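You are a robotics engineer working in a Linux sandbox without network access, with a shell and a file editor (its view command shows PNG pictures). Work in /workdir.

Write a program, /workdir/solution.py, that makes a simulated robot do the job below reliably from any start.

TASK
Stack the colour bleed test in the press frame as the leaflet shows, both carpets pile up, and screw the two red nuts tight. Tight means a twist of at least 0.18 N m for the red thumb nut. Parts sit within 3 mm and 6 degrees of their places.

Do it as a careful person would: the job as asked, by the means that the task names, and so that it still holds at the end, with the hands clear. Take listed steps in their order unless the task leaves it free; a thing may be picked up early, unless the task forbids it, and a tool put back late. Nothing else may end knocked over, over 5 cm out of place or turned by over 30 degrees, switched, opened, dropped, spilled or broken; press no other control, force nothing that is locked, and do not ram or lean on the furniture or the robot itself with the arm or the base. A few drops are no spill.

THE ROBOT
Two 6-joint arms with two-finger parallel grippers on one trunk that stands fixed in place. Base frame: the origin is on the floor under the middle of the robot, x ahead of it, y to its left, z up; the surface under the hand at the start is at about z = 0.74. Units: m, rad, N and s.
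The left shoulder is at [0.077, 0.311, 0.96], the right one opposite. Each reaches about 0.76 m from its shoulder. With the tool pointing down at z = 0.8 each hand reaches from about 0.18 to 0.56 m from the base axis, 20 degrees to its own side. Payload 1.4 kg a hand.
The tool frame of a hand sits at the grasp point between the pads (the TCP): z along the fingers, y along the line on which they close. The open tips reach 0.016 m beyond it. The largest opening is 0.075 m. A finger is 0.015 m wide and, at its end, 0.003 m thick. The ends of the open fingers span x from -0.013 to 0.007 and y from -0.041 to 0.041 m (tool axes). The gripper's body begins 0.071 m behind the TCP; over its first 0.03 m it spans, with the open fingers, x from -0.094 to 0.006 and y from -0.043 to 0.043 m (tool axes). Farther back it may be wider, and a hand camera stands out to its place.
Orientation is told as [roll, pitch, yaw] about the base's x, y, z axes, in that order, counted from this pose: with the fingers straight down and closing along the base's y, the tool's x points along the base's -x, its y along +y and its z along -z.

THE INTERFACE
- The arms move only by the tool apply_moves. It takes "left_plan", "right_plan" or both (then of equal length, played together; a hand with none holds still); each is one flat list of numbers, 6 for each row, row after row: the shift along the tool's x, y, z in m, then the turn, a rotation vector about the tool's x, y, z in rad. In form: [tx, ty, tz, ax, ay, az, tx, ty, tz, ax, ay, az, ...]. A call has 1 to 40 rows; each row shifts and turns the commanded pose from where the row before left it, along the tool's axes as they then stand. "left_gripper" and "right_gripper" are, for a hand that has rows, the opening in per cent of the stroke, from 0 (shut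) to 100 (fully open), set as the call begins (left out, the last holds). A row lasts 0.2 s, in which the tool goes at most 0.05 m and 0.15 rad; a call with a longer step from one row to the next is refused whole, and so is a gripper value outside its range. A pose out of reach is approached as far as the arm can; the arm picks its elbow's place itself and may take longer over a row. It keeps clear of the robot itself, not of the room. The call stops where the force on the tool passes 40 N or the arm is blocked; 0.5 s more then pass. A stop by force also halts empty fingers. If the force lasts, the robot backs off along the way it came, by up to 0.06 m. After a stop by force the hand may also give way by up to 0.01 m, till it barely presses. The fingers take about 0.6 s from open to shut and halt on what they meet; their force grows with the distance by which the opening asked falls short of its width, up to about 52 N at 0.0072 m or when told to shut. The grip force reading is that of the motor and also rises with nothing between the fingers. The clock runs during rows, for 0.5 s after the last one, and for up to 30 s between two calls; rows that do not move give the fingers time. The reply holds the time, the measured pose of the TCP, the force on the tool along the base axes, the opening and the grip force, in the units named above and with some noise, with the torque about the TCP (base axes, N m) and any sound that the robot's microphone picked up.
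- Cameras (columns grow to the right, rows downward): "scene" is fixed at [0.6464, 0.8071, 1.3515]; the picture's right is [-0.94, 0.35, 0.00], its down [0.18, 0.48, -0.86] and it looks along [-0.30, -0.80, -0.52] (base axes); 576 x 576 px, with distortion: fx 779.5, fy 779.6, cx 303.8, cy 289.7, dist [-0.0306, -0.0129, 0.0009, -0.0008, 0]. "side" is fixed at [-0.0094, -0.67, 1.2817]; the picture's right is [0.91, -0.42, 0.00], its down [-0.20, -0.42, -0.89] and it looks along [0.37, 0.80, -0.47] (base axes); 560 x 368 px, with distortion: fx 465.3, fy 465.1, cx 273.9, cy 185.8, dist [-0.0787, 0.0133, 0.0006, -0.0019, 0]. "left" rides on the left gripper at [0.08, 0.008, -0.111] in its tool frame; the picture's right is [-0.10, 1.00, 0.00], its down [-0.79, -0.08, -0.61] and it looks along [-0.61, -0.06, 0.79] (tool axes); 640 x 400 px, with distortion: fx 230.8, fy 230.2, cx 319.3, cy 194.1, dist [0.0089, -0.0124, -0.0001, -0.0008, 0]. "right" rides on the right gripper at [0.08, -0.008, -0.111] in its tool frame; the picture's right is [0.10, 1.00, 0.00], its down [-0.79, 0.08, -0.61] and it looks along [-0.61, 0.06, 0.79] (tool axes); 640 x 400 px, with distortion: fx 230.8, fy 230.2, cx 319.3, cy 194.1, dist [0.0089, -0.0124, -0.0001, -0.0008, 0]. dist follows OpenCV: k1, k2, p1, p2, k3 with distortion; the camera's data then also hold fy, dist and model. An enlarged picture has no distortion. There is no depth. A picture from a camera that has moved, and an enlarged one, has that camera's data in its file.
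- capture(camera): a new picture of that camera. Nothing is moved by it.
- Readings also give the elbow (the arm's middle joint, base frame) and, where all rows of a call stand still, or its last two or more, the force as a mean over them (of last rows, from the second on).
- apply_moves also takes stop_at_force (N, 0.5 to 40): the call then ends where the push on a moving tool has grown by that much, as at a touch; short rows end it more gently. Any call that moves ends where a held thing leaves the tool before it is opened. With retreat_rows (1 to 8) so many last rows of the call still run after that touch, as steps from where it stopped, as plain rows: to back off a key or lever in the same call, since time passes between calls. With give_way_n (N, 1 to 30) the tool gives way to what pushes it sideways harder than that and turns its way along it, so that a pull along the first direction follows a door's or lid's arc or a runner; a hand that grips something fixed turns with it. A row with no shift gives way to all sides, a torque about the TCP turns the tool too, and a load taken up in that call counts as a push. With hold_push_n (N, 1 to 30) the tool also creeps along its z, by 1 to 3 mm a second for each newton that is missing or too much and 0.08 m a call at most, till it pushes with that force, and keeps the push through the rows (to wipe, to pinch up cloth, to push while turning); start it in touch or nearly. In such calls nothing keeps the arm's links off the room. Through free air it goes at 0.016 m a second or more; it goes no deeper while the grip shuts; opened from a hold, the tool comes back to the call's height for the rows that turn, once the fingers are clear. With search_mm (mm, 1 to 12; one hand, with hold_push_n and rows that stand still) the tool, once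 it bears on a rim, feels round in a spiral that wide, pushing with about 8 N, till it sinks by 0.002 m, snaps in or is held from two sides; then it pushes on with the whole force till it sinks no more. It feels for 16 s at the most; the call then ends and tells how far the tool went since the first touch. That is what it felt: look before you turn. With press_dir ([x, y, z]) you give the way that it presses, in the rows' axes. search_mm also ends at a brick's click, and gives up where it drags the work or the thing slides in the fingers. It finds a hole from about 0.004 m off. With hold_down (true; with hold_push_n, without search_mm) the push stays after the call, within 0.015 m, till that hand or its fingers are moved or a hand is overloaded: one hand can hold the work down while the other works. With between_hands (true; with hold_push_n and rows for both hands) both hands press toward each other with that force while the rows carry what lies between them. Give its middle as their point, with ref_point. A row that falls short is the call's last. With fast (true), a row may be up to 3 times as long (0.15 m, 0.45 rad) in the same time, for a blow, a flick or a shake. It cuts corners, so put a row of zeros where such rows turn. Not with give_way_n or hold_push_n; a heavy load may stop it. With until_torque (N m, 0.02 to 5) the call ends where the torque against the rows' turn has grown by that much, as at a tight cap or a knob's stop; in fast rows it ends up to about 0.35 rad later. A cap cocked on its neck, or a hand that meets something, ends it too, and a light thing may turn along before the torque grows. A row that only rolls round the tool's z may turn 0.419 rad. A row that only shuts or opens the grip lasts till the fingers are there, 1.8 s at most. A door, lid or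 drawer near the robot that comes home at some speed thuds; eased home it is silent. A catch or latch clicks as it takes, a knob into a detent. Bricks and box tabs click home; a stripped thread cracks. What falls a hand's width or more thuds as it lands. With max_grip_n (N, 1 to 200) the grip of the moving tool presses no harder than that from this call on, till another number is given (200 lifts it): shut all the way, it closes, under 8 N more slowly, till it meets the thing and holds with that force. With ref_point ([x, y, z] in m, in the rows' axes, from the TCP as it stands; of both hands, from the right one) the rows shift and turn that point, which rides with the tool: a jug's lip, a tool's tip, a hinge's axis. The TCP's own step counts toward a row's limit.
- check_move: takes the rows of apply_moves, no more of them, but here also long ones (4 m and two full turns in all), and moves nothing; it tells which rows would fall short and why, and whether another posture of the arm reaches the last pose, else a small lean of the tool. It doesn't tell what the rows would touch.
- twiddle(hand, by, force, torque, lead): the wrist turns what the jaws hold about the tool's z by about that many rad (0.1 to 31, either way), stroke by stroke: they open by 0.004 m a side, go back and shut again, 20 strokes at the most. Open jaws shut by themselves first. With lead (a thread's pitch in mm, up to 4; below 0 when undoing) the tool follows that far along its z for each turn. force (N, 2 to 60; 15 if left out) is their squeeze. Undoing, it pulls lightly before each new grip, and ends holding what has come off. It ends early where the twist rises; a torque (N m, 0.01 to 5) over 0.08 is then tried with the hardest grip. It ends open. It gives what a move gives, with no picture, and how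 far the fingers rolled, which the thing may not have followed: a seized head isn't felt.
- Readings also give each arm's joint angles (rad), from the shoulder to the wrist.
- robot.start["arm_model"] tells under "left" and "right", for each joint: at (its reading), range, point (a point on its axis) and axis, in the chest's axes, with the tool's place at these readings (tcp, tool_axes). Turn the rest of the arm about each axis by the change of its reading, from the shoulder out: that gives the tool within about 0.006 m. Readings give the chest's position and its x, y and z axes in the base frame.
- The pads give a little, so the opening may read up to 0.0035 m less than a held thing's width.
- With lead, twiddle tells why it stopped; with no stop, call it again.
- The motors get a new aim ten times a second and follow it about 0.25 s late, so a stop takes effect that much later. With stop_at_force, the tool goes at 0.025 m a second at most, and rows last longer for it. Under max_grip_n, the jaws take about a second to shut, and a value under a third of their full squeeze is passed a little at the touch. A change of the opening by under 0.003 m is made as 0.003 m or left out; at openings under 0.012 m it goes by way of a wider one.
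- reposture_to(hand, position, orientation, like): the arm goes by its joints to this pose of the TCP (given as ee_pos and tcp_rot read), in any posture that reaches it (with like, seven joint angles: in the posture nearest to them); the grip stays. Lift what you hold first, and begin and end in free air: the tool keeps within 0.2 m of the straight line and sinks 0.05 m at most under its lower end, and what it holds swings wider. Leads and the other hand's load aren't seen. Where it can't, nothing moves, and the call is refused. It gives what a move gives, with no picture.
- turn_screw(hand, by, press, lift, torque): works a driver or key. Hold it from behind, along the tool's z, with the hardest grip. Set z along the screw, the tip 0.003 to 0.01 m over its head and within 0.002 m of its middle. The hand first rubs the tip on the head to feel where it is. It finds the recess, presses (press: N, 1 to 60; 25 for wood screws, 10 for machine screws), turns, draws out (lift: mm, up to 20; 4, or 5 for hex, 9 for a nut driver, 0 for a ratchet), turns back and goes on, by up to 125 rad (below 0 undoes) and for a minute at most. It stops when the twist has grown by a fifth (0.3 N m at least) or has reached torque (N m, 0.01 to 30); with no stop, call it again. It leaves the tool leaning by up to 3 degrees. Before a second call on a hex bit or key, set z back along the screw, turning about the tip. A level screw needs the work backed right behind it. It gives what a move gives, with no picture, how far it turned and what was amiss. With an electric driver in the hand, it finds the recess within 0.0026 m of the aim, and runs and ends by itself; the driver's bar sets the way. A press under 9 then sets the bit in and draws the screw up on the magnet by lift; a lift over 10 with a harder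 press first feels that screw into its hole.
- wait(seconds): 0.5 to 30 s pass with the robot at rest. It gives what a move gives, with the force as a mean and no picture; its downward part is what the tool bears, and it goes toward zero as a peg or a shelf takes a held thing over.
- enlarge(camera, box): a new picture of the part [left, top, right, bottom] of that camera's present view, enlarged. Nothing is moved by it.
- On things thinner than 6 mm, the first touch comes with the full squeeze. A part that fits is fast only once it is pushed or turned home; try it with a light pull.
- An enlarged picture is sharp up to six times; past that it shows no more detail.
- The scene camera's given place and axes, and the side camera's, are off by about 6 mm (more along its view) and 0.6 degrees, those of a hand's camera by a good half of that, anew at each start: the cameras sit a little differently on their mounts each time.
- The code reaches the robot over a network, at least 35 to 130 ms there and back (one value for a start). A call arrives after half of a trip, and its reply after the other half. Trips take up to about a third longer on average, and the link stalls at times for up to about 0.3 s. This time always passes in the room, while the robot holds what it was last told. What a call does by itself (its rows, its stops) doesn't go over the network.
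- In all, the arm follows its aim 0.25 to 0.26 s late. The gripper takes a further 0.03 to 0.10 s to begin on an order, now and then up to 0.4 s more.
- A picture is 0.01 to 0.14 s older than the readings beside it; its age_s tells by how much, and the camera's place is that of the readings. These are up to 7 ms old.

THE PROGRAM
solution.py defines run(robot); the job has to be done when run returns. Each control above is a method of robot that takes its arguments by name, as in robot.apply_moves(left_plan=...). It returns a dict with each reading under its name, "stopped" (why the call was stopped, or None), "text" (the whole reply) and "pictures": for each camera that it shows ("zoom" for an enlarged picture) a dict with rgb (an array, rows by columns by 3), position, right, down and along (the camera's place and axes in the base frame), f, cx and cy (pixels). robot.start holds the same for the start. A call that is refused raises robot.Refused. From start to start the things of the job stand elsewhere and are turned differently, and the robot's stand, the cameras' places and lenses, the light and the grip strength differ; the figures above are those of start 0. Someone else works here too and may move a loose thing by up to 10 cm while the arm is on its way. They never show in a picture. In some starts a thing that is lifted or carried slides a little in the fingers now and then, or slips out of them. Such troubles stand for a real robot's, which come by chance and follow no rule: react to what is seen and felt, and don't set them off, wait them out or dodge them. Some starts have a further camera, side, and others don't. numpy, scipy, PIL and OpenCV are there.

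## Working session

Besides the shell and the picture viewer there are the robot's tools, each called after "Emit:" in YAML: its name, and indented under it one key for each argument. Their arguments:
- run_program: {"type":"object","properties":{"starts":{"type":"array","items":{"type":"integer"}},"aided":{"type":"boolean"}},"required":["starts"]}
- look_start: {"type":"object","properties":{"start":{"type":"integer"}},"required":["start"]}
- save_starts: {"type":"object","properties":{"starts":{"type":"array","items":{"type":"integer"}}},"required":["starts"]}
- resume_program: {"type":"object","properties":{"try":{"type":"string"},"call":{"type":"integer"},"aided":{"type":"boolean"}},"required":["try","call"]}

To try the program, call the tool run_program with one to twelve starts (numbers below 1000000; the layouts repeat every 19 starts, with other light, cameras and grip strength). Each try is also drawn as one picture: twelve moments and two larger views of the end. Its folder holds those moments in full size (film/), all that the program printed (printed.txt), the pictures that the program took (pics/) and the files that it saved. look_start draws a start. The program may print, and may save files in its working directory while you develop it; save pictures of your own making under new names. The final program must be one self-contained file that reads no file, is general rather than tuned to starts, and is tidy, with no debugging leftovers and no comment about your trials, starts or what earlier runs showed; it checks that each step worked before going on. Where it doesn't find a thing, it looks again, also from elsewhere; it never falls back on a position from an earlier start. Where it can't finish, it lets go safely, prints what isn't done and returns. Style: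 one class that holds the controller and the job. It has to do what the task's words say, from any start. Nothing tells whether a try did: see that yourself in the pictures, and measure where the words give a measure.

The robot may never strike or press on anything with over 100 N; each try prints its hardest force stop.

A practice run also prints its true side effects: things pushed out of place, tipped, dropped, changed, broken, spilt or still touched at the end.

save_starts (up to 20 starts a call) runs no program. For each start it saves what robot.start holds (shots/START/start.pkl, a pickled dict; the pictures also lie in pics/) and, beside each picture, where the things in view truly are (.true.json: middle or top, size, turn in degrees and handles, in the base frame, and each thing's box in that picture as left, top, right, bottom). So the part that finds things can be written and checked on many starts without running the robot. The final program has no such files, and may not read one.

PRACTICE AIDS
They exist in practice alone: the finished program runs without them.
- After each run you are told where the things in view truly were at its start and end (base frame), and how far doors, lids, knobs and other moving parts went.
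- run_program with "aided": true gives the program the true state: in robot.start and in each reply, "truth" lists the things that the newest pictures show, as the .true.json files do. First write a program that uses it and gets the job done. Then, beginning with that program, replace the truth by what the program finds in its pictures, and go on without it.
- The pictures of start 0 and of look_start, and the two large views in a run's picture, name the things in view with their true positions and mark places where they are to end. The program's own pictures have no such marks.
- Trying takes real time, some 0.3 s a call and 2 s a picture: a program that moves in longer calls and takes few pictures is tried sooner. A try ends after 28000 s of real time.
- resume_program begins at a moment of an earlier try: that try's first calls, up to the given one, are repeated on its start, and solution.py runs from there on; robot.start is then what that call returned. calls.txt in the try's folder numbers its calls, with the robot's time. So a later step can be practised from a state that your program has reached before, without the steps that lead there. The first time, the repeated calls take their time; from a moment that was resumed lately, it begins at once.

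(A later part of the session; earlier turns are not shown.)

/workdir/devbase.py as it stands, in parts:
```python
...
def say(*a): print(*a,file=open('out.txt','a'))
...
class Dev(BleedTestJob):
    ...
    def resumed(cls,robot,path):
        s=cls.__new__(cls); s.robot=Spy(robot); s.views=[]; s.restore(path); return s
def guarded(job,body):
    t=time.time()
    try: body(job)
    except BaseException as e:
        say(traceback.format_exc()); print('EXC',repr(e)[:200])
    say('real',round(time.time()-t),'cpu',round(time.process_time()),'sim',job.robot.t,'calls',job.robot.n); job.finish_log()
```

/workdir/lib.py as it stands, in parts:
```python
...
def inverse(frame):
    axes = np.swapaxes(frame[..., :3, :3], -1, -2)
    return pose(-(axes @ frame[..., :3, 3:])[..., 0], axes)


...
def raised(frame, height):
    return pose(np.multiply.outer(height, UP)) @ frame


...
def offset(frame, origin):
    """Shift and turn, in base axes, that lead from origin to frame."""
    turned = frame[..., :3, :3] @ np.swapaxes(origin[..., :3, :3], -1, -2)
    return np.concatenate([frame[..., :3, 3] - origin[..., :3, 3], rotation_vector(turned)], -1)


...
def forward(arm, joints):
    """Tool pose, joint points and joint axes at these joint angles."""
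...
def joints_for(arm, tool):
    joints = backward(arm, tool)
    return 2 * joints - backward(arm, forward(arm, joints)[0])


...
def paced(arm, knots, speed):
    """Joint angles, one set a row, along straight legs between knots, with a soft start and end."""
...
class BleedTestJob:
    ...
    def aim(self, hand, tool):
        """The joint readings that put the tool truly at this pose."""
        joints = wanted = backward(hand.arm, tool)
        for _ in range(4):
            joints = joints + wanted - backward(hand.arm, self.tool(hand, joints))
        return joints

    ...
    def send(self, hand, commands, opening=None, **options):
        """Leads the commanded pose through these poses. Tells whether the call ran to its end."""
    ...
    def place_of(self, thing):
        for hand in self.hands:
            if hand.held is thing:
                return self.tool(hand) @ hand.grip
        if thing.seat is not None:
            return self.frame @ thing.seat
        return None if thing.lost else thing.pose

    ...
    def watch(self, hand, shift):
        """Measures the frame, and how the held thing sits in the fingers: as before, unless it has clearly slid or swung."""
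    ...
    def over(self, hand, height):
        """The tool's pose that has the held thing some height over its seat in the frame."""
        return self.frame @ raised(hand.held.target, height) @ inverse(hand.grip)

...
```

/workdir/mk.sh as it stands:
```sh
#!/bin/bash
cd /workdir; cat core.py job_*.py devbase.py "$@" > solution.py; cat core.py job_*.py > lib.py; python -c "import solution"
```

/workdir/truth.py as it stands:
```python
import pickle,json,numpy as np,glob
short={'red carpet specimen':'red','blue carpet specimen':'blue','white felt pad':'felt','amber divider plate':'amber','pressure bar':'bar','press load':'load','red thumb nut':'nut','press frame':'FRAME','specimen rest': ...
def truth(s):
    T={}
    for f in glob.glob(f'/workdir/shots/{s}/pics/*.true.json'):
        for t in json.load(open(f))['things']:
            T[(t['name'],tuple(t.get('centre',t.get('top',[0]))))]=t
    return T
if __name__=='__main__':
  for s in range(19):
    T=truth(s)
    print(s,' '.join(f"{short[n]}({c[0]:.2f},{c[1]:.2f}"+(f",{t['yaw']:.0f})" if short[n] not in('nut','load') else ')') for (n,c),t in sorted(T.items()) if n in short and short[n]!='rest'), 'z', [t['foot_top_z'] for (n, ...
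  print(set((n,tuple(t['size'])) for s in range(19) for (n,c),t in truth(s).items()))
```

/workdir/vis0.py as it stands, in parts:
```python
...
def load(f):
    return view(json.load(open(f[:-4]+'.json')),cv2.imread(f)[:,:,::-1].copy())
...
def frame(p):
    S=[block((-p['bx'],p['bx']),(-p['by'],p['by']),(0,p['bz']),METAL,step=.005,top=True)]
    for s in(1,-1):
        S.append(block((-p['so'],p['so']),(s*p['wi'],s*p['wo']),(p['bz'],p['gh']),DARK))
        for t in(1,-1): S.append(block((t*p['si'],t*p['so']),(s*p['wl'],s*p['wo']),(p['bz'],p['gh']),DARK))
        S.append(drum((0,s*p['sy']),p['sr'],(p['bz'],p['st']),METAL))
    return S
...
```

```bash
cd /workdir && cat dv.py | head -40; cat > t33.py <<'EOF'
import pickle,sys,numpy as np
np.set_printoptions(precision=1,suppress=True,linewidth=200)
for run in sys.argv[1:]:
    log=pickle.load(open(f'runs/{run}/log.pkl','rb'))
    # idle hand: consecutive readings while hand has no plan for >=2 calls
    for h in ('left','right'):
        seq=[];out=[]
        last=None
        for i,(n,k,r) in enumerate(log):
            if h+'_ee_pos' not in r: continue
            if h+'_plan' in k:
                if len(seq)>=5:
                    q=np.array([s[1] for s in seq[1:]]);p=np.array([s[2] for s in seq[1:]])
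                    out.append((seq[0][0],len(seq),np.delete(q.mean(0),2).round(2).tolist(),np.delete(q.std(0),2)*1e3,p.std(0)*1e3,seq[-1][3]))
                seq=[]
            else: seq.append((i,r[h+'_joint angles'],r[h+'_ee_pos'],r[h+'_gripper_width']))
        for o in out[:14]: print(run,h,*o)
EOF
python t33.py 025_start11 025_start4
```

```text
import json,pickle,glob,sys,time
import lib
from lib import *
np.set_printoptions(precision=4,suppress=True,linewidth=200)
def loadpic(f):
    p=json.load(open(f[:-4]+'.json')); p['rgb']=cv2.imread(f)[:,:,::-1].copy(); return p
def rpose(r,h): return pose(r[h+'_ee_pos'],Rotation.from_euler('xyz',r[h+'_tcp_rot']).as_matrix()@POINTING_DOWN)
def dots(v,line,im=None,k=1,col=None):
    if im is None: im=cv2.resize(v.rgb,None,fx=k,fy=k,interpolation=cv2.INTER_CUBIC)
    for i,u in enumerate(line.spots):
        c=col or ((0,255,0) if not hasattr(line,'support') or line.support[i]>.5 else (255,0,255))
        cv2.circle(im,tuple((((u+.5)*k-.5)*16).astype(int)),12,c,-1,cv2.LINE_AA,4)
    return im
def label(im,t):
    im=np.ascontiguousarray(im); cv2.putText(im,str(t),(3,14),0,.5,(0,0,0),3); cv2.putText(im,str(t),(3,14),0,.5,(255,255,0),1); return im
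def sheet(ims,out='/workdir/view/a.png',cols=3,scale=1):
    h=max(i.shape[0] for i in ims);w=max(i.shape[1] for i in ims)
    M=np.zeros((h*((len(ims)+cols-1)//cols),w*cols,3),np.uint8)
    for k,i in enumerate(ims): M[k//cols*h:k//cols*h+i.shape[0],k%cols*w:k%cols*w+i.shape[1]]=i
    if scale!=1: M=cv2.resize(M,None,fx=scale,fy=scale,interpolation=cv2.INTER_AREA)
    cv2.imwrite(out,M[:,:,::-1])
def views(run): return pickle.load(open(run+'/views.pkl','rb'))
def toview(d,camera=None):
    v=prepared(dict(rgb=cv2.imdecode(d['jpg'],1),f=d['focal'][0],fy=d['focal'][1],cx=d['centre'][0],cy=d['centre'][1]),d['camera'] if camera is None else camera,[]); return v
def jobof(run,name='state'):
    j=BleedTestJob.__new__(BleedTestJob); j.__dict__.update(pickle.load(open(f'{run}/{name}.pkl','rb'))); return j
import truth as _truth
def true_things(s,frame):
    """truth of layout s in my frame: list of (kind,pose of foot)"""
    T=_truth.truth(s%19); Fc=[c for n,c in T if n=='press frame'][0]; M=frame@inverse(pose([Fc[0],Fc[1],.74])); out=[]
    for (n,c),t in T.items():
        k=_truth.short.get(n,n)
        if k in('red','blue','felt','amber','bar','load','nut','leaflet'): out.append((k,M@pose([c[0],c[1],t['foot_top_z'][0]])@turn(2,np.radians(t['yaw']+90))))
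    return out
def recal(j,d):
    h=j.hands[d['hand']=='right']; tool=corrected(h.arm,h.errors,d['joints'],d['ways'],d['payload']); v=toview(d,tool@h.mount); v.blinds=[j.trunk,(hand_shape(d['opening'],.0015),tool)]; return v
def restored(run,name):
    d=pickle.load(open(f'{run}/{name}.pkl','rb')); j=BleedTestJob(SimpleNamespace(start=d['start'])); j.frame=d['frame']; j.frame_guess=d['frame_guess']
    for h,o in zip(j.hands,d['hands']): h.__dict__.update(o.__dict__); h.held=None; h.parked=False
    for t,o in zip(j.things,d['things']): t.pose,t.lost,t.seat=o.pose,o.lost,o.seat
025_start11 left 47 30 [-0.47, -0.07, 1.91, 1.32, 1.57, -0.14] [0.6 1.  1.  0.  0.6 0. ] [0.3 0.1 0.1] 0.075
025_start11 left 185 10 [-0.49, -0.07, 1.91, 1.32, 1.57, -0.15] [0.  0.  0.3 0.  0.6 0. ] [0.1 0.  0. ] 0.0583
025_start11 left 198 21 [0.81, -0.2, 2.25, 0.8, 2.2, 1.11] [0.  0.  0.7 0.6 0.  0. ] [0.1 0.1 0.1] 0.075
025_start11 left 228 10 [-0.48, -0.09, 1.91, 1.32, 1.57, -0.13] [0.9 0.  0.  0.  0.  0. ] [0.1 0.  0.1] 0.075
025_start11 left 241 24 [0.81, -0.2, 2.25, 0.79, 2.2, 1.11] [0.4 0.  0.9 0.  0.  0. ] [0.1 0.1 0.1] 0.075
025_start11 left 334 5 [0.62, 0.77, 1.19, 1.03, 1.34, -0.91] [2.2 0.9 1.9 2.6 2.1 1. ] [0.4 0.7 0.4] 0.0091
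025_start11 left 365 5 [0.61, 0.75, 1.18, 1.05, 1.32, -0.92] [2.  0.9 4.6 3.5 1.8 1.3] [0.5 0.6 1. ] 0.0091
025_start11 left 374 5 [0.61, 0.75, 1.21, 1.01, 1.31, -0.92] [2.2 1.4 2.5 1.3 0.9 0.5] [1.  0.4 0.6] 0.0091
025_start11 left 418 6 [0.63, 0.77, 1.13, 1.09, 1.34, -0.91] [2.  0.8 2.  1.9 1.  0.4] [0.6 0.5 0.5] 0.0091
025_start11 left 504 6 [0.62, 0.75, 1.15, 1.08, 1.35, -0.91] [2.  0.  2.6 2.4 0.5 1. ] [0.5 0.8 0.6] 0.0094
025_start11 left 522 5 [0.62, 0.77, 1.2, 1.02, 1.34, -0.91] [1.7 0.9 0.5 0.  0.9 0.5] [0.2 0.3 0.4] 0.0094
025_start11 left 558 10 [-0.48, -0.08, 1.91, 1.32, 1.57, -0.14] [0. 0. 0. 0. 0. 0.] [0.1 0.  0. ] 0.0242
025_start11 left 571 24 [0.19, -0.11, 2.1, 0.47, 1.48, -0.07] [0.9 0.4 0.9 0.4 0.4 0. ] [0.1 0.1 0.1] 0.075
025_start11 left 645 10 [-0.49, -0.09, 1.91, 1.32, 1.57, -0.14] [0.8 0.  0.6 0.  0.  0. ] [0.1 0.1 0. ] 0.042
025_start11 right 1 30 [-0.47, -0.08, 1.91, 1.32, 1.58, -0.16] [1.8 0.7 0.9 0.5 0.  1.4] [0.3 0.3 0.2] 0.075
025_start11 right 93 10 [-0.45, -0.07, 1.9, 1.28, 1.57, -0.15] [0.6 0.5 0.9 0.  0.9 0. ] [0.1 0.  0. ] 0.075
025_start11 right 106 26 [0.9, -0.18, 2.28, 0.36, 1.25, -0.38] [0.  0.5 0.7 0.  0.  0. ] [0.2 0.1 0.2] 0.075
025_start11 right 141 10 [-0.45, -0.08, 1.91, 1.28, 1.57, -0.16] [0.  0.  0.  0.  0.  0.6] [0.1 0.1 0. ] 0.075
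025_start11 right 154 23 [0.89, -0.05, 2.11, 0.78, 2.2, 1.17] [0.  1.  0.2 0.  0.  0. ] [0.1 0.1 0.1] 0.075
025_start11 right 273 10 [-0.46, -0.07, 1.9, 1.28, 1.57, -0.16] [0.  0.  0.6 0.  0.  0. ] [0.1 0.  0. ] 0.0575
025_start11 right 286 20 [1.42, -0.25, 2.21, 0.47, 1.79, 0.3] [1.  0.  0.5 1.  0.  0. ] [0.  0.1 0.1] 0.075
025_start11 right 315 10 [-0.46, -0.08, 1.9, 1.28, 1.58, -0.15] [0.5 0.  0.9 0.  0.  0. ] [0. 0. 0.] 0.075
025_start11 right 328 29 [0.9, -0.08, 2.0, 0.92, 2.21, 1.17] [0.4 0.  0.5 0.9 0.  0. ] [0.1 0.1 0.1] 0.075
025_start11 right 366 27 [0.9, -0.07, 1.99, 0.92, 2.21, 1.17] [0.  0.5 1.  1.  0.  0. ] [0.2 0.1 0.1] 0.075
025_start11 right 398 18 [-0.45, -0.07, 1.9, 1.29, 1.58, -0.15] [1.  0.  0.8 0.  0.  0. ] [0.1 0.  0. ] 0.075
025_start11 right 419 29 [0.89, -0.08, 1.99, 0.93, 2.2, 1.17] [0.8 0.8 1.  1.  0.5 0. ] [0.2 0.1 0.2] 0.075
025_start11 right 455 24 [0.89, -0.08, 2.0, 0.92, 2.2, 1.16] [0.7 0.  1.  0.  0.  0. ] [0.2 0.1 0.1] 0.075
025_start11 right 484 18 [-0.45, -0.07, 1.9, 1.29, 1.58, -0.15] [0. 0. 1. 0. 0. 0.] [0.1 0.1 0. ] 0.075
025_start4 left 50 33 [-0.47, -0.07, 1.9, 1.29, 1.57, -0.18] [0.8 0.7 0.9 0.  1.  0. ] [0.2 0.1 0. ] 0.0751
025_start4 left 188 10 [-0.46, -0.08, 1.91, 1.28, 1.57, -0.18] [0.8 0.6 0.  0.  0.  0. ] [0.1 0.  0.1] 0.0581
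025_start4 left 201 25 [1.41, -0.38, 2.36, 0.46, 1.79, 0.29] [0.  1.  0.3 0.  0.9 0. ] [0.1 0.1 0.2] 0.0751
025_start4 left 235 10 [-0.47, -0.08, 1.91, 1.29, 1.57, -0.18] [0. 0. 0. 0. 0. 0.] [0.1 0.  0. ] 0.0751
025_start4 left 248 23 [1.42, -0.38, 2.36, 0.46, 1.8, 0.29] [0.  0.2 0.4 0.  0.  0. ] [0.1 0.1 0.1] 0.0751
025_start4 left 499 10 [-0.47, -0.07, 1.91, 1.28, 1.57, -0.18] [0. 0. 1. 0. 0. 0.] [0.1 0.  0. ] 0.0418
025_start4 left 512 22 [0.36, 0.58, 1.27, 0.97, 1.34, -0.66] [0.7 0.  1.  0.  0.  0. ] [0.1 0.1 0.2] 0.0747
025_start4 left 543 64 [-0.47, -0.08, 1.91, 1.29, 1.57, -0.19] [0.  1.6 0.8 0.  1.  0.4] [0.4 0.  0.2] 0.0747
025_start4 left 681 13 [-0.48, -0.11, 1.93, 1.3, 1.57, -0.18] [0.  0.3 0.  0.  0.  0. ] [0.1 0.1 0. ] 0.0444
025_start4 right 1 33 [-0.47, -0.09, 1.92, 1.31, 1.58, -0.16] [1.  1.  0.5 0.  1.  0. ] [0.2 0.1 0.1] 0.0751
025_start4 right 99 10 [-0.46, -0.07, 1.9, 1.3, 1.58, -0.14] [0.6 0.  0.  0.  0.  0.9] [0.1 0.  0. ] 0.0751
025_start4 right 112 24 [1.1, -0.29, 2.35, 0.37, 1.38, -0.2] [0.  0.3 0.5 0.  0.  0. ] [0.  0.1 0.1] 0.0751
025_start4 right 145 10 [-0.47, -0.08, 1.91, 1.29, 1.58, -0.15] [0.  0.  0.9 0.  0.  0. ] [0. 0. 0.] 0.0751
025_start4 right 158 22 [1.1, -0.29, 2.35, 0.37, 1.39, -0.19] [0.  0.  0.5 0.5 0.  0. ] [0.  0.1 0.1] 0.0751
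025_start4 right 279 10 [-0.46, -0.07, 1.9, 1.3, 1.58, -0.14] [0.  0.  0.9 0.  0.  0. ] [0.1 0.  0. ] 0.0585
025_start4 right 292 18 [1.45, -0.15, 2.17, 0.42, 1.83, 0.35] [0.  0.  0.5 0.  0.  0. ] [0.1 0.1 0.1] 0.0751
025_start4 right 319 10 [-0.47, -0.08, 1.9, 1.3, 1.58, -0.15] [0. 0. 0. 0. 0. 0.] [0.  0.  0.1] 0.0751
025_start4 right 332 26 [1.07, -0.12, 2.02, 1.09, 2.26, 1.4] [0.5 0.  0.  0.  0.  0. ] [0.  0.  0.1] 0.0751
025_start4 right 369 10 [-0.47, -0.08, 1.92, 1.28, 1.59, -0.14] [0.  0.  0.8 0.  0.  0. ] [0.1 0.  0.1] 0.0751
025_start4 right 382 30 [0.38, -0.17, 2.14, 1.21, 1.23, -1.69] [0.9 1.  1.  0.  0.  0.9] [0.2 0.  0.1] 0.0751
025_start4 right 421 21 [0.15, -0.02, 1.93, 0.57, 1.24, -0.4] [0.  0.  0.7 0.  0.6 0. ] [0.1 0.  0.1] 0.0751
025_start4 right 451 11 [-0.46, -0.07, 1.92, 1.28, 1.58, -0.14] [0.6 0.5 0.9 0.  0.  0. ] [0.1 0.2 0. ] 0.0751
025_start4 right 465 26 [0.56, 0.29, 1.68, 1.26, 1.24, -1.87] [0.  0.  0.8 0.  0.  0.5] [0.  0.1 0. ] 0.0751
```

```bash
cd /workdir && cat > t34.py <<'EOF'
import pickle,sys,re,numpy as np
np.set_printoptions(precision=1,suppress=True,linewidth=200)
for run in sys.argv[1:]:
    log=pickle.load(open(f'runs/{run}/log.pkl','rb'))
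    marks=[(int(m[2]),m[1]) for m in re.findall(r'^PART (\d) (.*?) (\d+) [\d.]+$',open(f'runs/{run}/out.txt').read(),re.M)]+[(10**6,'')]
    for (a,name),(b,_) in zip(marks,marks[1:]):
      for h in ('left','right'):
        seq=[];d=[];f=[]
        for i,(n,k,r) in list(enumerate(log))[a:b]:
            if h+'_ee_pos' not in r: continue
            if h+'_plan' in k or r[h+'_grasp_force']<5: seq=[]
            else:
                seq.append(r)
                if len(seq)>1: d.append(np.subtract(seq[-1][h+'_ee_pos'],seq[-2][h+'_ee_pos'])); f.append(np.subtract(seq[-1][h+'_force'],seq[-2][h+'_force'])); q=r[h+'_joint angles']; g=r[h+'_grasp_force']
        if d: print(run,name,h,len(d),np.sqrt((np.array(d)**2).mean(0))*1e3,np.sqrt((np.array(f)**2).mean(0)),g,np.delete(q,2).round(2).tolist())
EOF
python t34.py 025_start11 025_start4 025_start1 025_start12
```

```text
025_start11 red carpet left 5 [0.1 0.  0. ] [0.5 0.3 0.9] 13.9 [0.6, 0.85, 1.45, 0.65, 1.27, -0.92]
025_start11 white felt left 4 [0. 0. 0.] [0.6 0.3 0.3] 10.1 [0.62, 0.87, 1.35, 0.76, 1.35, -0.9]
025_start11 amber plate right 5 [0.  0.  0.1] [0.5 0.5 0.2] 12.9 [0.72, 0.95, 1.17, 0.8, 1.36, -0.81]
025_start11 blue carpet right 5 [0.  0.  0.1] [0.8 0.3 0.5] 15.0 [0.72, 0.94, 1.17, 0.8, 1.36, -0.82]
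025_start11 white felt left 4 [0.1 0.  0.1] [0.6 0.4 1. ] 10.8 [0.67, 0.97, 1.09, 1.03, 1.49, -0.86]
025_start11 pressure bar left 44 [0.7 0.9 1.1] [4.4 2.8 0.9] 34.4 [0.62, 0.82, 1.29, 0.89, 1.34, -0.91]
025_start11 press load right 6 [0.1 0.  0. ] [0.6 0.7 0.6] 50.6 [0.73, 0.7, 1.47, 0.5, 1.65, 0.22]
025_start11 thumb nut left 4 [0. 0. 0.] [0.7 0.4 1.1] 19.9 [0.5, 0.63, 1.57, 0.72, 1.69, 0.51]
025_start11 thumb nut right 6 [0.  0.1 0.1] [0.5 0.8 0.5] 17.3 [0.59, 0.73, 1.4, 0.84, 1.35, -0.94]
025_start4 red carpet left 4 [0.1 0.  0.1] [0.5 0.8 0.4] 15.4 [0.7, 0.72, 1.68, 0.53, 1.35, -0.86]
025_start4 white felt left 4 [0.1 0.  0. ] [0.4 0.8 0.3] 10.4 [0.73, 0.75, 1.57, 0.66, 1.42, -0.84]
025_start4 amber plate right 8 [0. 0. 0.] [0.8 0.7 0.7] 11.8 [0.83, 0.93, 1.22, 0.9, 1.51, -0.71]
025_start4 blue carpet right 6 [0.1 0.  0. ] [0.6 0.6 0.6] 16.4 [0.83, 0.92, 1.22, 0.9, 1.51, -0.71]
025_start4 white felt left 4 [0. 0. 0.] [0.5 0.4 0.8] 8.9 [0.76, 0.77, 1.44, 0.82, 1.48, -0.82]
025_start4 pressure bar left 5 [0.1 0.  0. ] [0.5 0.7 0.6] 38.5 [0.48, 0.84, 1.38, 1.01, 1.22, 1.23]
025_start4 press load left 10 [0.1 0.1 0.1] [0.5 0.9 0.7] 55.7 [0.7, 0.63, 1.56, 0.79, 1.32, -1.12]
025_start4 thumb nut left 5 [0. 0. 0.] [0.8 0.8 0.9] 15.8 [0.55, 0.52, 1.74, 0.7, 1.66, 0.54]
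025_start4 thumb nut right 6 [0. 0. 0.] [0.5 1.  0.7] 16.4 [0.63, 0.42, 1.94, 0.35, 1.4, -0.36]
025_start1 red carpet left 6 [0. 0. 0.] [0.5 0.7 0.6] 14.5 [0.62, 1.08, 1.0, 0.78, 1.25, -0.9]
025_start1 white felt left 4 [0.  0.1 0. ] [0.2 0.6 0.4] 10.1 [0.62, 1.05, 1.0, 0.8, 1.25, -0.9]
025_start1 amber plate right 6 [0.  0.  0.1] [0.5 0.6 0.8] 14.2 [0.56, 0.94, 1.19, 0.76, 1.3, -0.99]
025_start1 blue carpet right 7 [0.1 0.1 0.1] [0.8 0.6 0.6] 13.4 [0.59, 0.98, 1.1, 0.86, 1.37, -0.98]
025_start1 white felt left 5 [0.  0.  0.1] [1.  0.5 0.8] 11.2 [0.63, 1.03, 0.95, 0.88, 1.25, -0.89]
025_start1 pressure bar right 6 [0.1 0.2 0.1] [0.7 0.9 0.3] 34.3 [0.6, 0.92, 1.08, 0.83, 1.61, 0.06]
025_start1 press load right 8 [0.1 0.  0. ] [0.6 0.5 0.5] 51.1 [0.61, 0.92, 1.04, 0.89, 1.75, 0.56]
025_start1 thumb nut right 6 [0.  0.1 0.1] [0.3 0.3 0.6] 19.3 [0.75, 0.97, 0.97, 0.8, 1.88, 0.68]
025_start1 thumb nut right 6 [0. 0. 0.] [0.5 1.1 0.7] 18.8 [0.45, 0.78, 1.3, 0.88, 1.35, -1.12]
025_start12 red carpet right 6 [0.  0.  0.1] [0.3 0.7 0.4] 11.9 [0.55, 0.55, 2.1, -0.03, 0.96, -0.87]
025_start12 white felt left 4 [0.  0.1 0. ] [0.2 0.6 0.6] 9.2 [0.84, 0.81, 1.45, 0.64, 1.44, -0.72]
025_start12 amber plate right 6 [0.1 0.  0.1] [0.5 0.8 0.9] 13.6 [0.78, 0.77, 1.52, 0.72, 1.5, -0.78]
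025_start12 blue carpet right 6 [0.  0.  0.1] [0.7 0.8 0.7] 13.3 [0.73, 0.65, 1.7, 0.54, 1.38, -0.81]
025_start12 white felt left 4 [0.  0.1 0. ] [1.  0.6 0.6] 9.6 [0.85, 0.87, 1.26, 0.86, 1.47, -0.71]
025_start12 pressure bar left 9 [1.2 0.9 0.7] [4.8 3.4 0.7] 35.6 [0.58, 0.89, 1.27, 0.98, 1.19, 1.36]
025_start12 press load right 7 [0.5 0.6 0.2] [2.2 1.7 0.8] 51.9 [0.73, 0.58, 1.63, 0.67, 1.38, -0.81]
025_start12 thumb nut left 6 [0.  0.  0.1] [0.8 0.5 0.7] 18.4 [0.57, 0.24, 2.3, -0.14, 1.23, -0.35]
```

```bash
cd /workdir && nproc && free -g | head -2 && cat > e17.py <<'EOF'
RUN_UP=np.array([0.018,0.028,0.028,0.018,0.018,0.018])
def lead(job,hand,knots,speed):
    knots=np.vstack([joints_for(hand.arm,hand.command),knots]); job.send(hand,forward(hand.arm,paced(hand.arm,knots,speed))[0])
def rel(job,hand):
    t=hand.held; e=offset(inverse(job.frame@raised(t.target,t.entry))@job.place_of(t),np.eye(4)); return (e*[1e3,1e3,1e3,72,72,72]).round(1)
def body(job):
    t=job.things[5]; hand=job.hands[0]; e=t.entry
    job.watch(hand,.005)
    goal=job.over(hand,e+.008); down=job.aim(hand,raised(goal,-.01))-job.aim(hand,goal); say('X down',down*1e3)
    command=joints_for(hand.arm,hand.command)+job.aim(hand,goal)-hand.joints
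    for i in range(16):
        lead(job,hand,[command-down,command-down-np.sign(down)*RUN_UP,command],.005)
        job.watch(hand,.002); a=rel(job,hand); lag=(command-hand.joints)*1e3
        new=command+(1 if i<2 else .6)*(job.aim(hand,job.over(hand,e+.003))-hand.joints)
        if i:
            lead(job,hand,[command+(a[2]+5)/10*down],.003); b=rel(job,hand); job.watch(hand,.002); c=rel(job,hand)
            say('X',i,'hover',a,'lag',lag.round(),'read',b[:3],'seen',c,'IN' if c[2]+abs(c[3])<-1.5 else '')
        else: say('X',i,'hover',a,'lag',lag.round())
        command=new
def run(robot): guarded(Dev.resumed(robot,'/workdir/runs/026_start11/bar.pkl'),body)
EOF
./mk.sh e17.py
```

```text
2
               total        used        free      shared  buff/cache   available
Mem:               3           0           3           0           0           3
```

Emit:
resume_program:
  try: "026_start11"
  call: 334
  aided: true

```text
start 11: the program ran to its end; ended at 641 s after 175 calls; force stops 0; side effects: bl top is still touched; picture: runs/029_start11/film.png
truly, at the start (base frame, m): red carpet specimen middle [0.338, 0.222, 0.757], turned -55.0 degrees; white felt pad middle [0.401, 0.263, 0.755], turned -54.0 degrees; amber divider plate middle [0.506, -0.215, 0.755], turned -110.0 degrees; blue carpet specimen middle [0.435, -0.192, 0.757], turned -106.0 degrees; white felt pad middle [0.464, 0.303, 0.755], turned -59.0 degrees; pressure bar middle [0.247, 0.066, 0.754], turned -95.0 degrees; press load middle [0.547, -0.04, 0.771], turned 110.0 degrees; red thumb nut middle [0.275, -0.215, 0.75], turned -91.0 degrees; red thumb nut middle [0.326, -0.064, 0.75], turned 97.0 degrees; press frame middle [0.435, 0.025, 0.783],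 turned -90.0 degrees; specimen rest middle [0.401, 0.263, 0.746], turned -57.0 degrees; specimen rest middle [0.47, -0.204, 0.746], turned -108.0 degrees; blue tube plug middle [0.276, 0.453, 0.747], turned 1.0 degrees; blue tube plug middle [0.356, 0.453, 0.747], turned 1.0 degrees
truly, at the end (base frame, m): red carpet specimen middle [0.436, 0.024, 0.76], turned -90.0 degrees; white felt pad middle [0.436, 0.024, 0.768], turned -90.0 degrees; amber divider plate middle [0.434, 0.026, 0.774], turned -90.0 degrees; blue carpet specimen middle [0.436, 0.025, 0.782], turned -90.0 degrees; white felt pad middle [0.436, 0.024, 0.79], turned -90.0 degrees; pressure bar middle [0.434, 0.025, 0.835], turned -90.0 degrees; press load middle [0.547, -0.04, 0.771], turned 110.0 degrees; red thumb nut middle [0.275, -0.215, 0.75], turned -91.0 degrees; red thumb nut middle [0.326, -0.064, 0.75], turned 97.0 degrees; press frame middle [0.435, 0.025, 0.783], turned -90.0 degrees; specimen rest middle [0.47, -0.204, 0.746], turned -108.0 degrees; specimen rest middle [0.401, 0.263, 0.746], turned -57.0 degrees; leaflet middle [0.74, 0.031, 0.873], turned -95.0 degrees; blue tube plug middle [0.356, 0.453, 0.747], turned 1.0 degrees
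```

```bash
cd /workdir; grep -E "^X|^real|Error" runs/029_start11/out.txt | sed 's/  */ /g'
```

```text
X down [ 0.1839 8.0704 26.2019 -34.254 0.0261 0.1865]
X 0 hover [ 0.3 0.4 6.9 -0.1 0.2 0.1] lag [ -2. -19. 6. -7. -4. 0.]
X 1 hover [ 0.3 0.8 3.7 -0. -0.2 0.3] lag [ -2. -14. -2. -0. -5. -1.] read [-2. 0.8 -3.2] seen [-0.1 0.7 -4.9 -0.1 -0.1 -0.1] IN
X 2 hover [-0.7 -0.6 3. -0.2 -0. -0.6] lag [ -1. -15. 6. -8. -4. -2.] read [-2.1 0.3 -4.4] seen [-0.3 -0.5 -4.2 -0. -0.1 -0.4] IN
X 3 hover [ 2. -0.5 7.1 -0.3 -0.3 -0.1] lag [ 2. -11. 9. -11. 1. 4.] read [-0. 1.1 -4.1] seen [ 1. -0.1 -4.4 -0.3 -0.1 0.1] IN
X 4 hover [-0.3 1. 2.7 0.1 0.1 0.1] lag [ 1. -11. 2. -8. -1. 3.] read [-1.2 1.6 -3.8] seen [ 0.4 0.4 -3.2 -0. -0.1 0.1] IN
X 5 hover [-0. 0. 3.6 -0. -0.1 -0.1] lag [ 0. -11. 4. -9. -2. 4.] read [-1.5 0.4 -4.5] seen [ 0.2 -0.4 -4.5 -0. -0.1 -0.2] IN
X 6 hover [ 0.4 -0.3 4.8 -0.2 -0.2 -0.1] lag [ 1. -8. 5. -9. -1. 4.] read [-1.3 0.8 -5.6] seen [-0.2 -0.1 -6.5 -0. 0.1 0.1] IN
X 7 hover [-0.5 -0.2 2.4 -0.1 0.1 0. ] lag [ 1. -8. 0. -6. 1. 4.] read [-1. 0.1 -3. ] seen [ 0.4 -0.9 -3.1 -0.2 0. 0.1] IN
X 8 hover [0.4 0.2 2.4 0.2 0.1 0.1] lag [ 1. -13. 8. -11. -1. 3.] read [-1.5 1.3 -4.1] seen [ 0.2 0.3 -3.6 0.1 0. 0.2] IN
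X 9 hover [-0.1 -0.2 3.9 0. -0. 0.2] lag [ -0. -11. 9. -12. -1. 1.] read [-2. 0.1 -5.1] seen [-0.2 -0.8 -5.1 -0.1 -0.1 0.1] IN
X 10 hover [-0.4 -0.1 0.5 0.2 0.3 0.1] lag [ -0. -17. 8. -10. -1. -0.] read [-1.9 0.7 -2.8] seen [-0.2 -0.2 -2.5 0.1 0.2 0. ] IN
X 11 hover [ 0.5 0.3 2.8 -0.2 0.1 -0.2] lag [ 4. -14. 6. -9. 4. 6.] read [-1.3 2.3 -4.7] seen [-0.1 0.9 -5.1 0.1 0.2 -0.1] IN
X 12 hover [-0.9 0.4 3.2 0.5 0. 0. ] lag [ -1. -15. 9. -15. -3. 3.] read [-1.4 0.5 -3.3] seen [ 0.1 -0.5 -3.4 0.4 -0. -0.1] IN
X 13 hover [ 0.3 -0.2 3.5 -0.2 -0. -0.1] lag [ 2. -12. 5. -11. 1. 3.] read [-0.5 0.9 -3.9] seen [ 0.4 -0.7 -4.1 -0.2 -0.1 0.1] IN
X 14 hover [ 0.4 -0.1 3.6 -0.1 -0.2 0.2] lag [ 1. -12. 5. -9. -0. 1.] read [-0.8 1. -4.5] seen [-0. -0.3 -5. -0. -0. 0.2] IN
X 15 hover [-0.8 1. -5.5 0.5 0.3 -0.1] lag [ -1. -21. 9. -11. -6. -3.] read [-2.5 1.9 -5.7] seen [-0.8 0.8 -5.5 0.6 0.3 -0. ] IN
real 184 cpu 22 sim 640.8 calls 509
```

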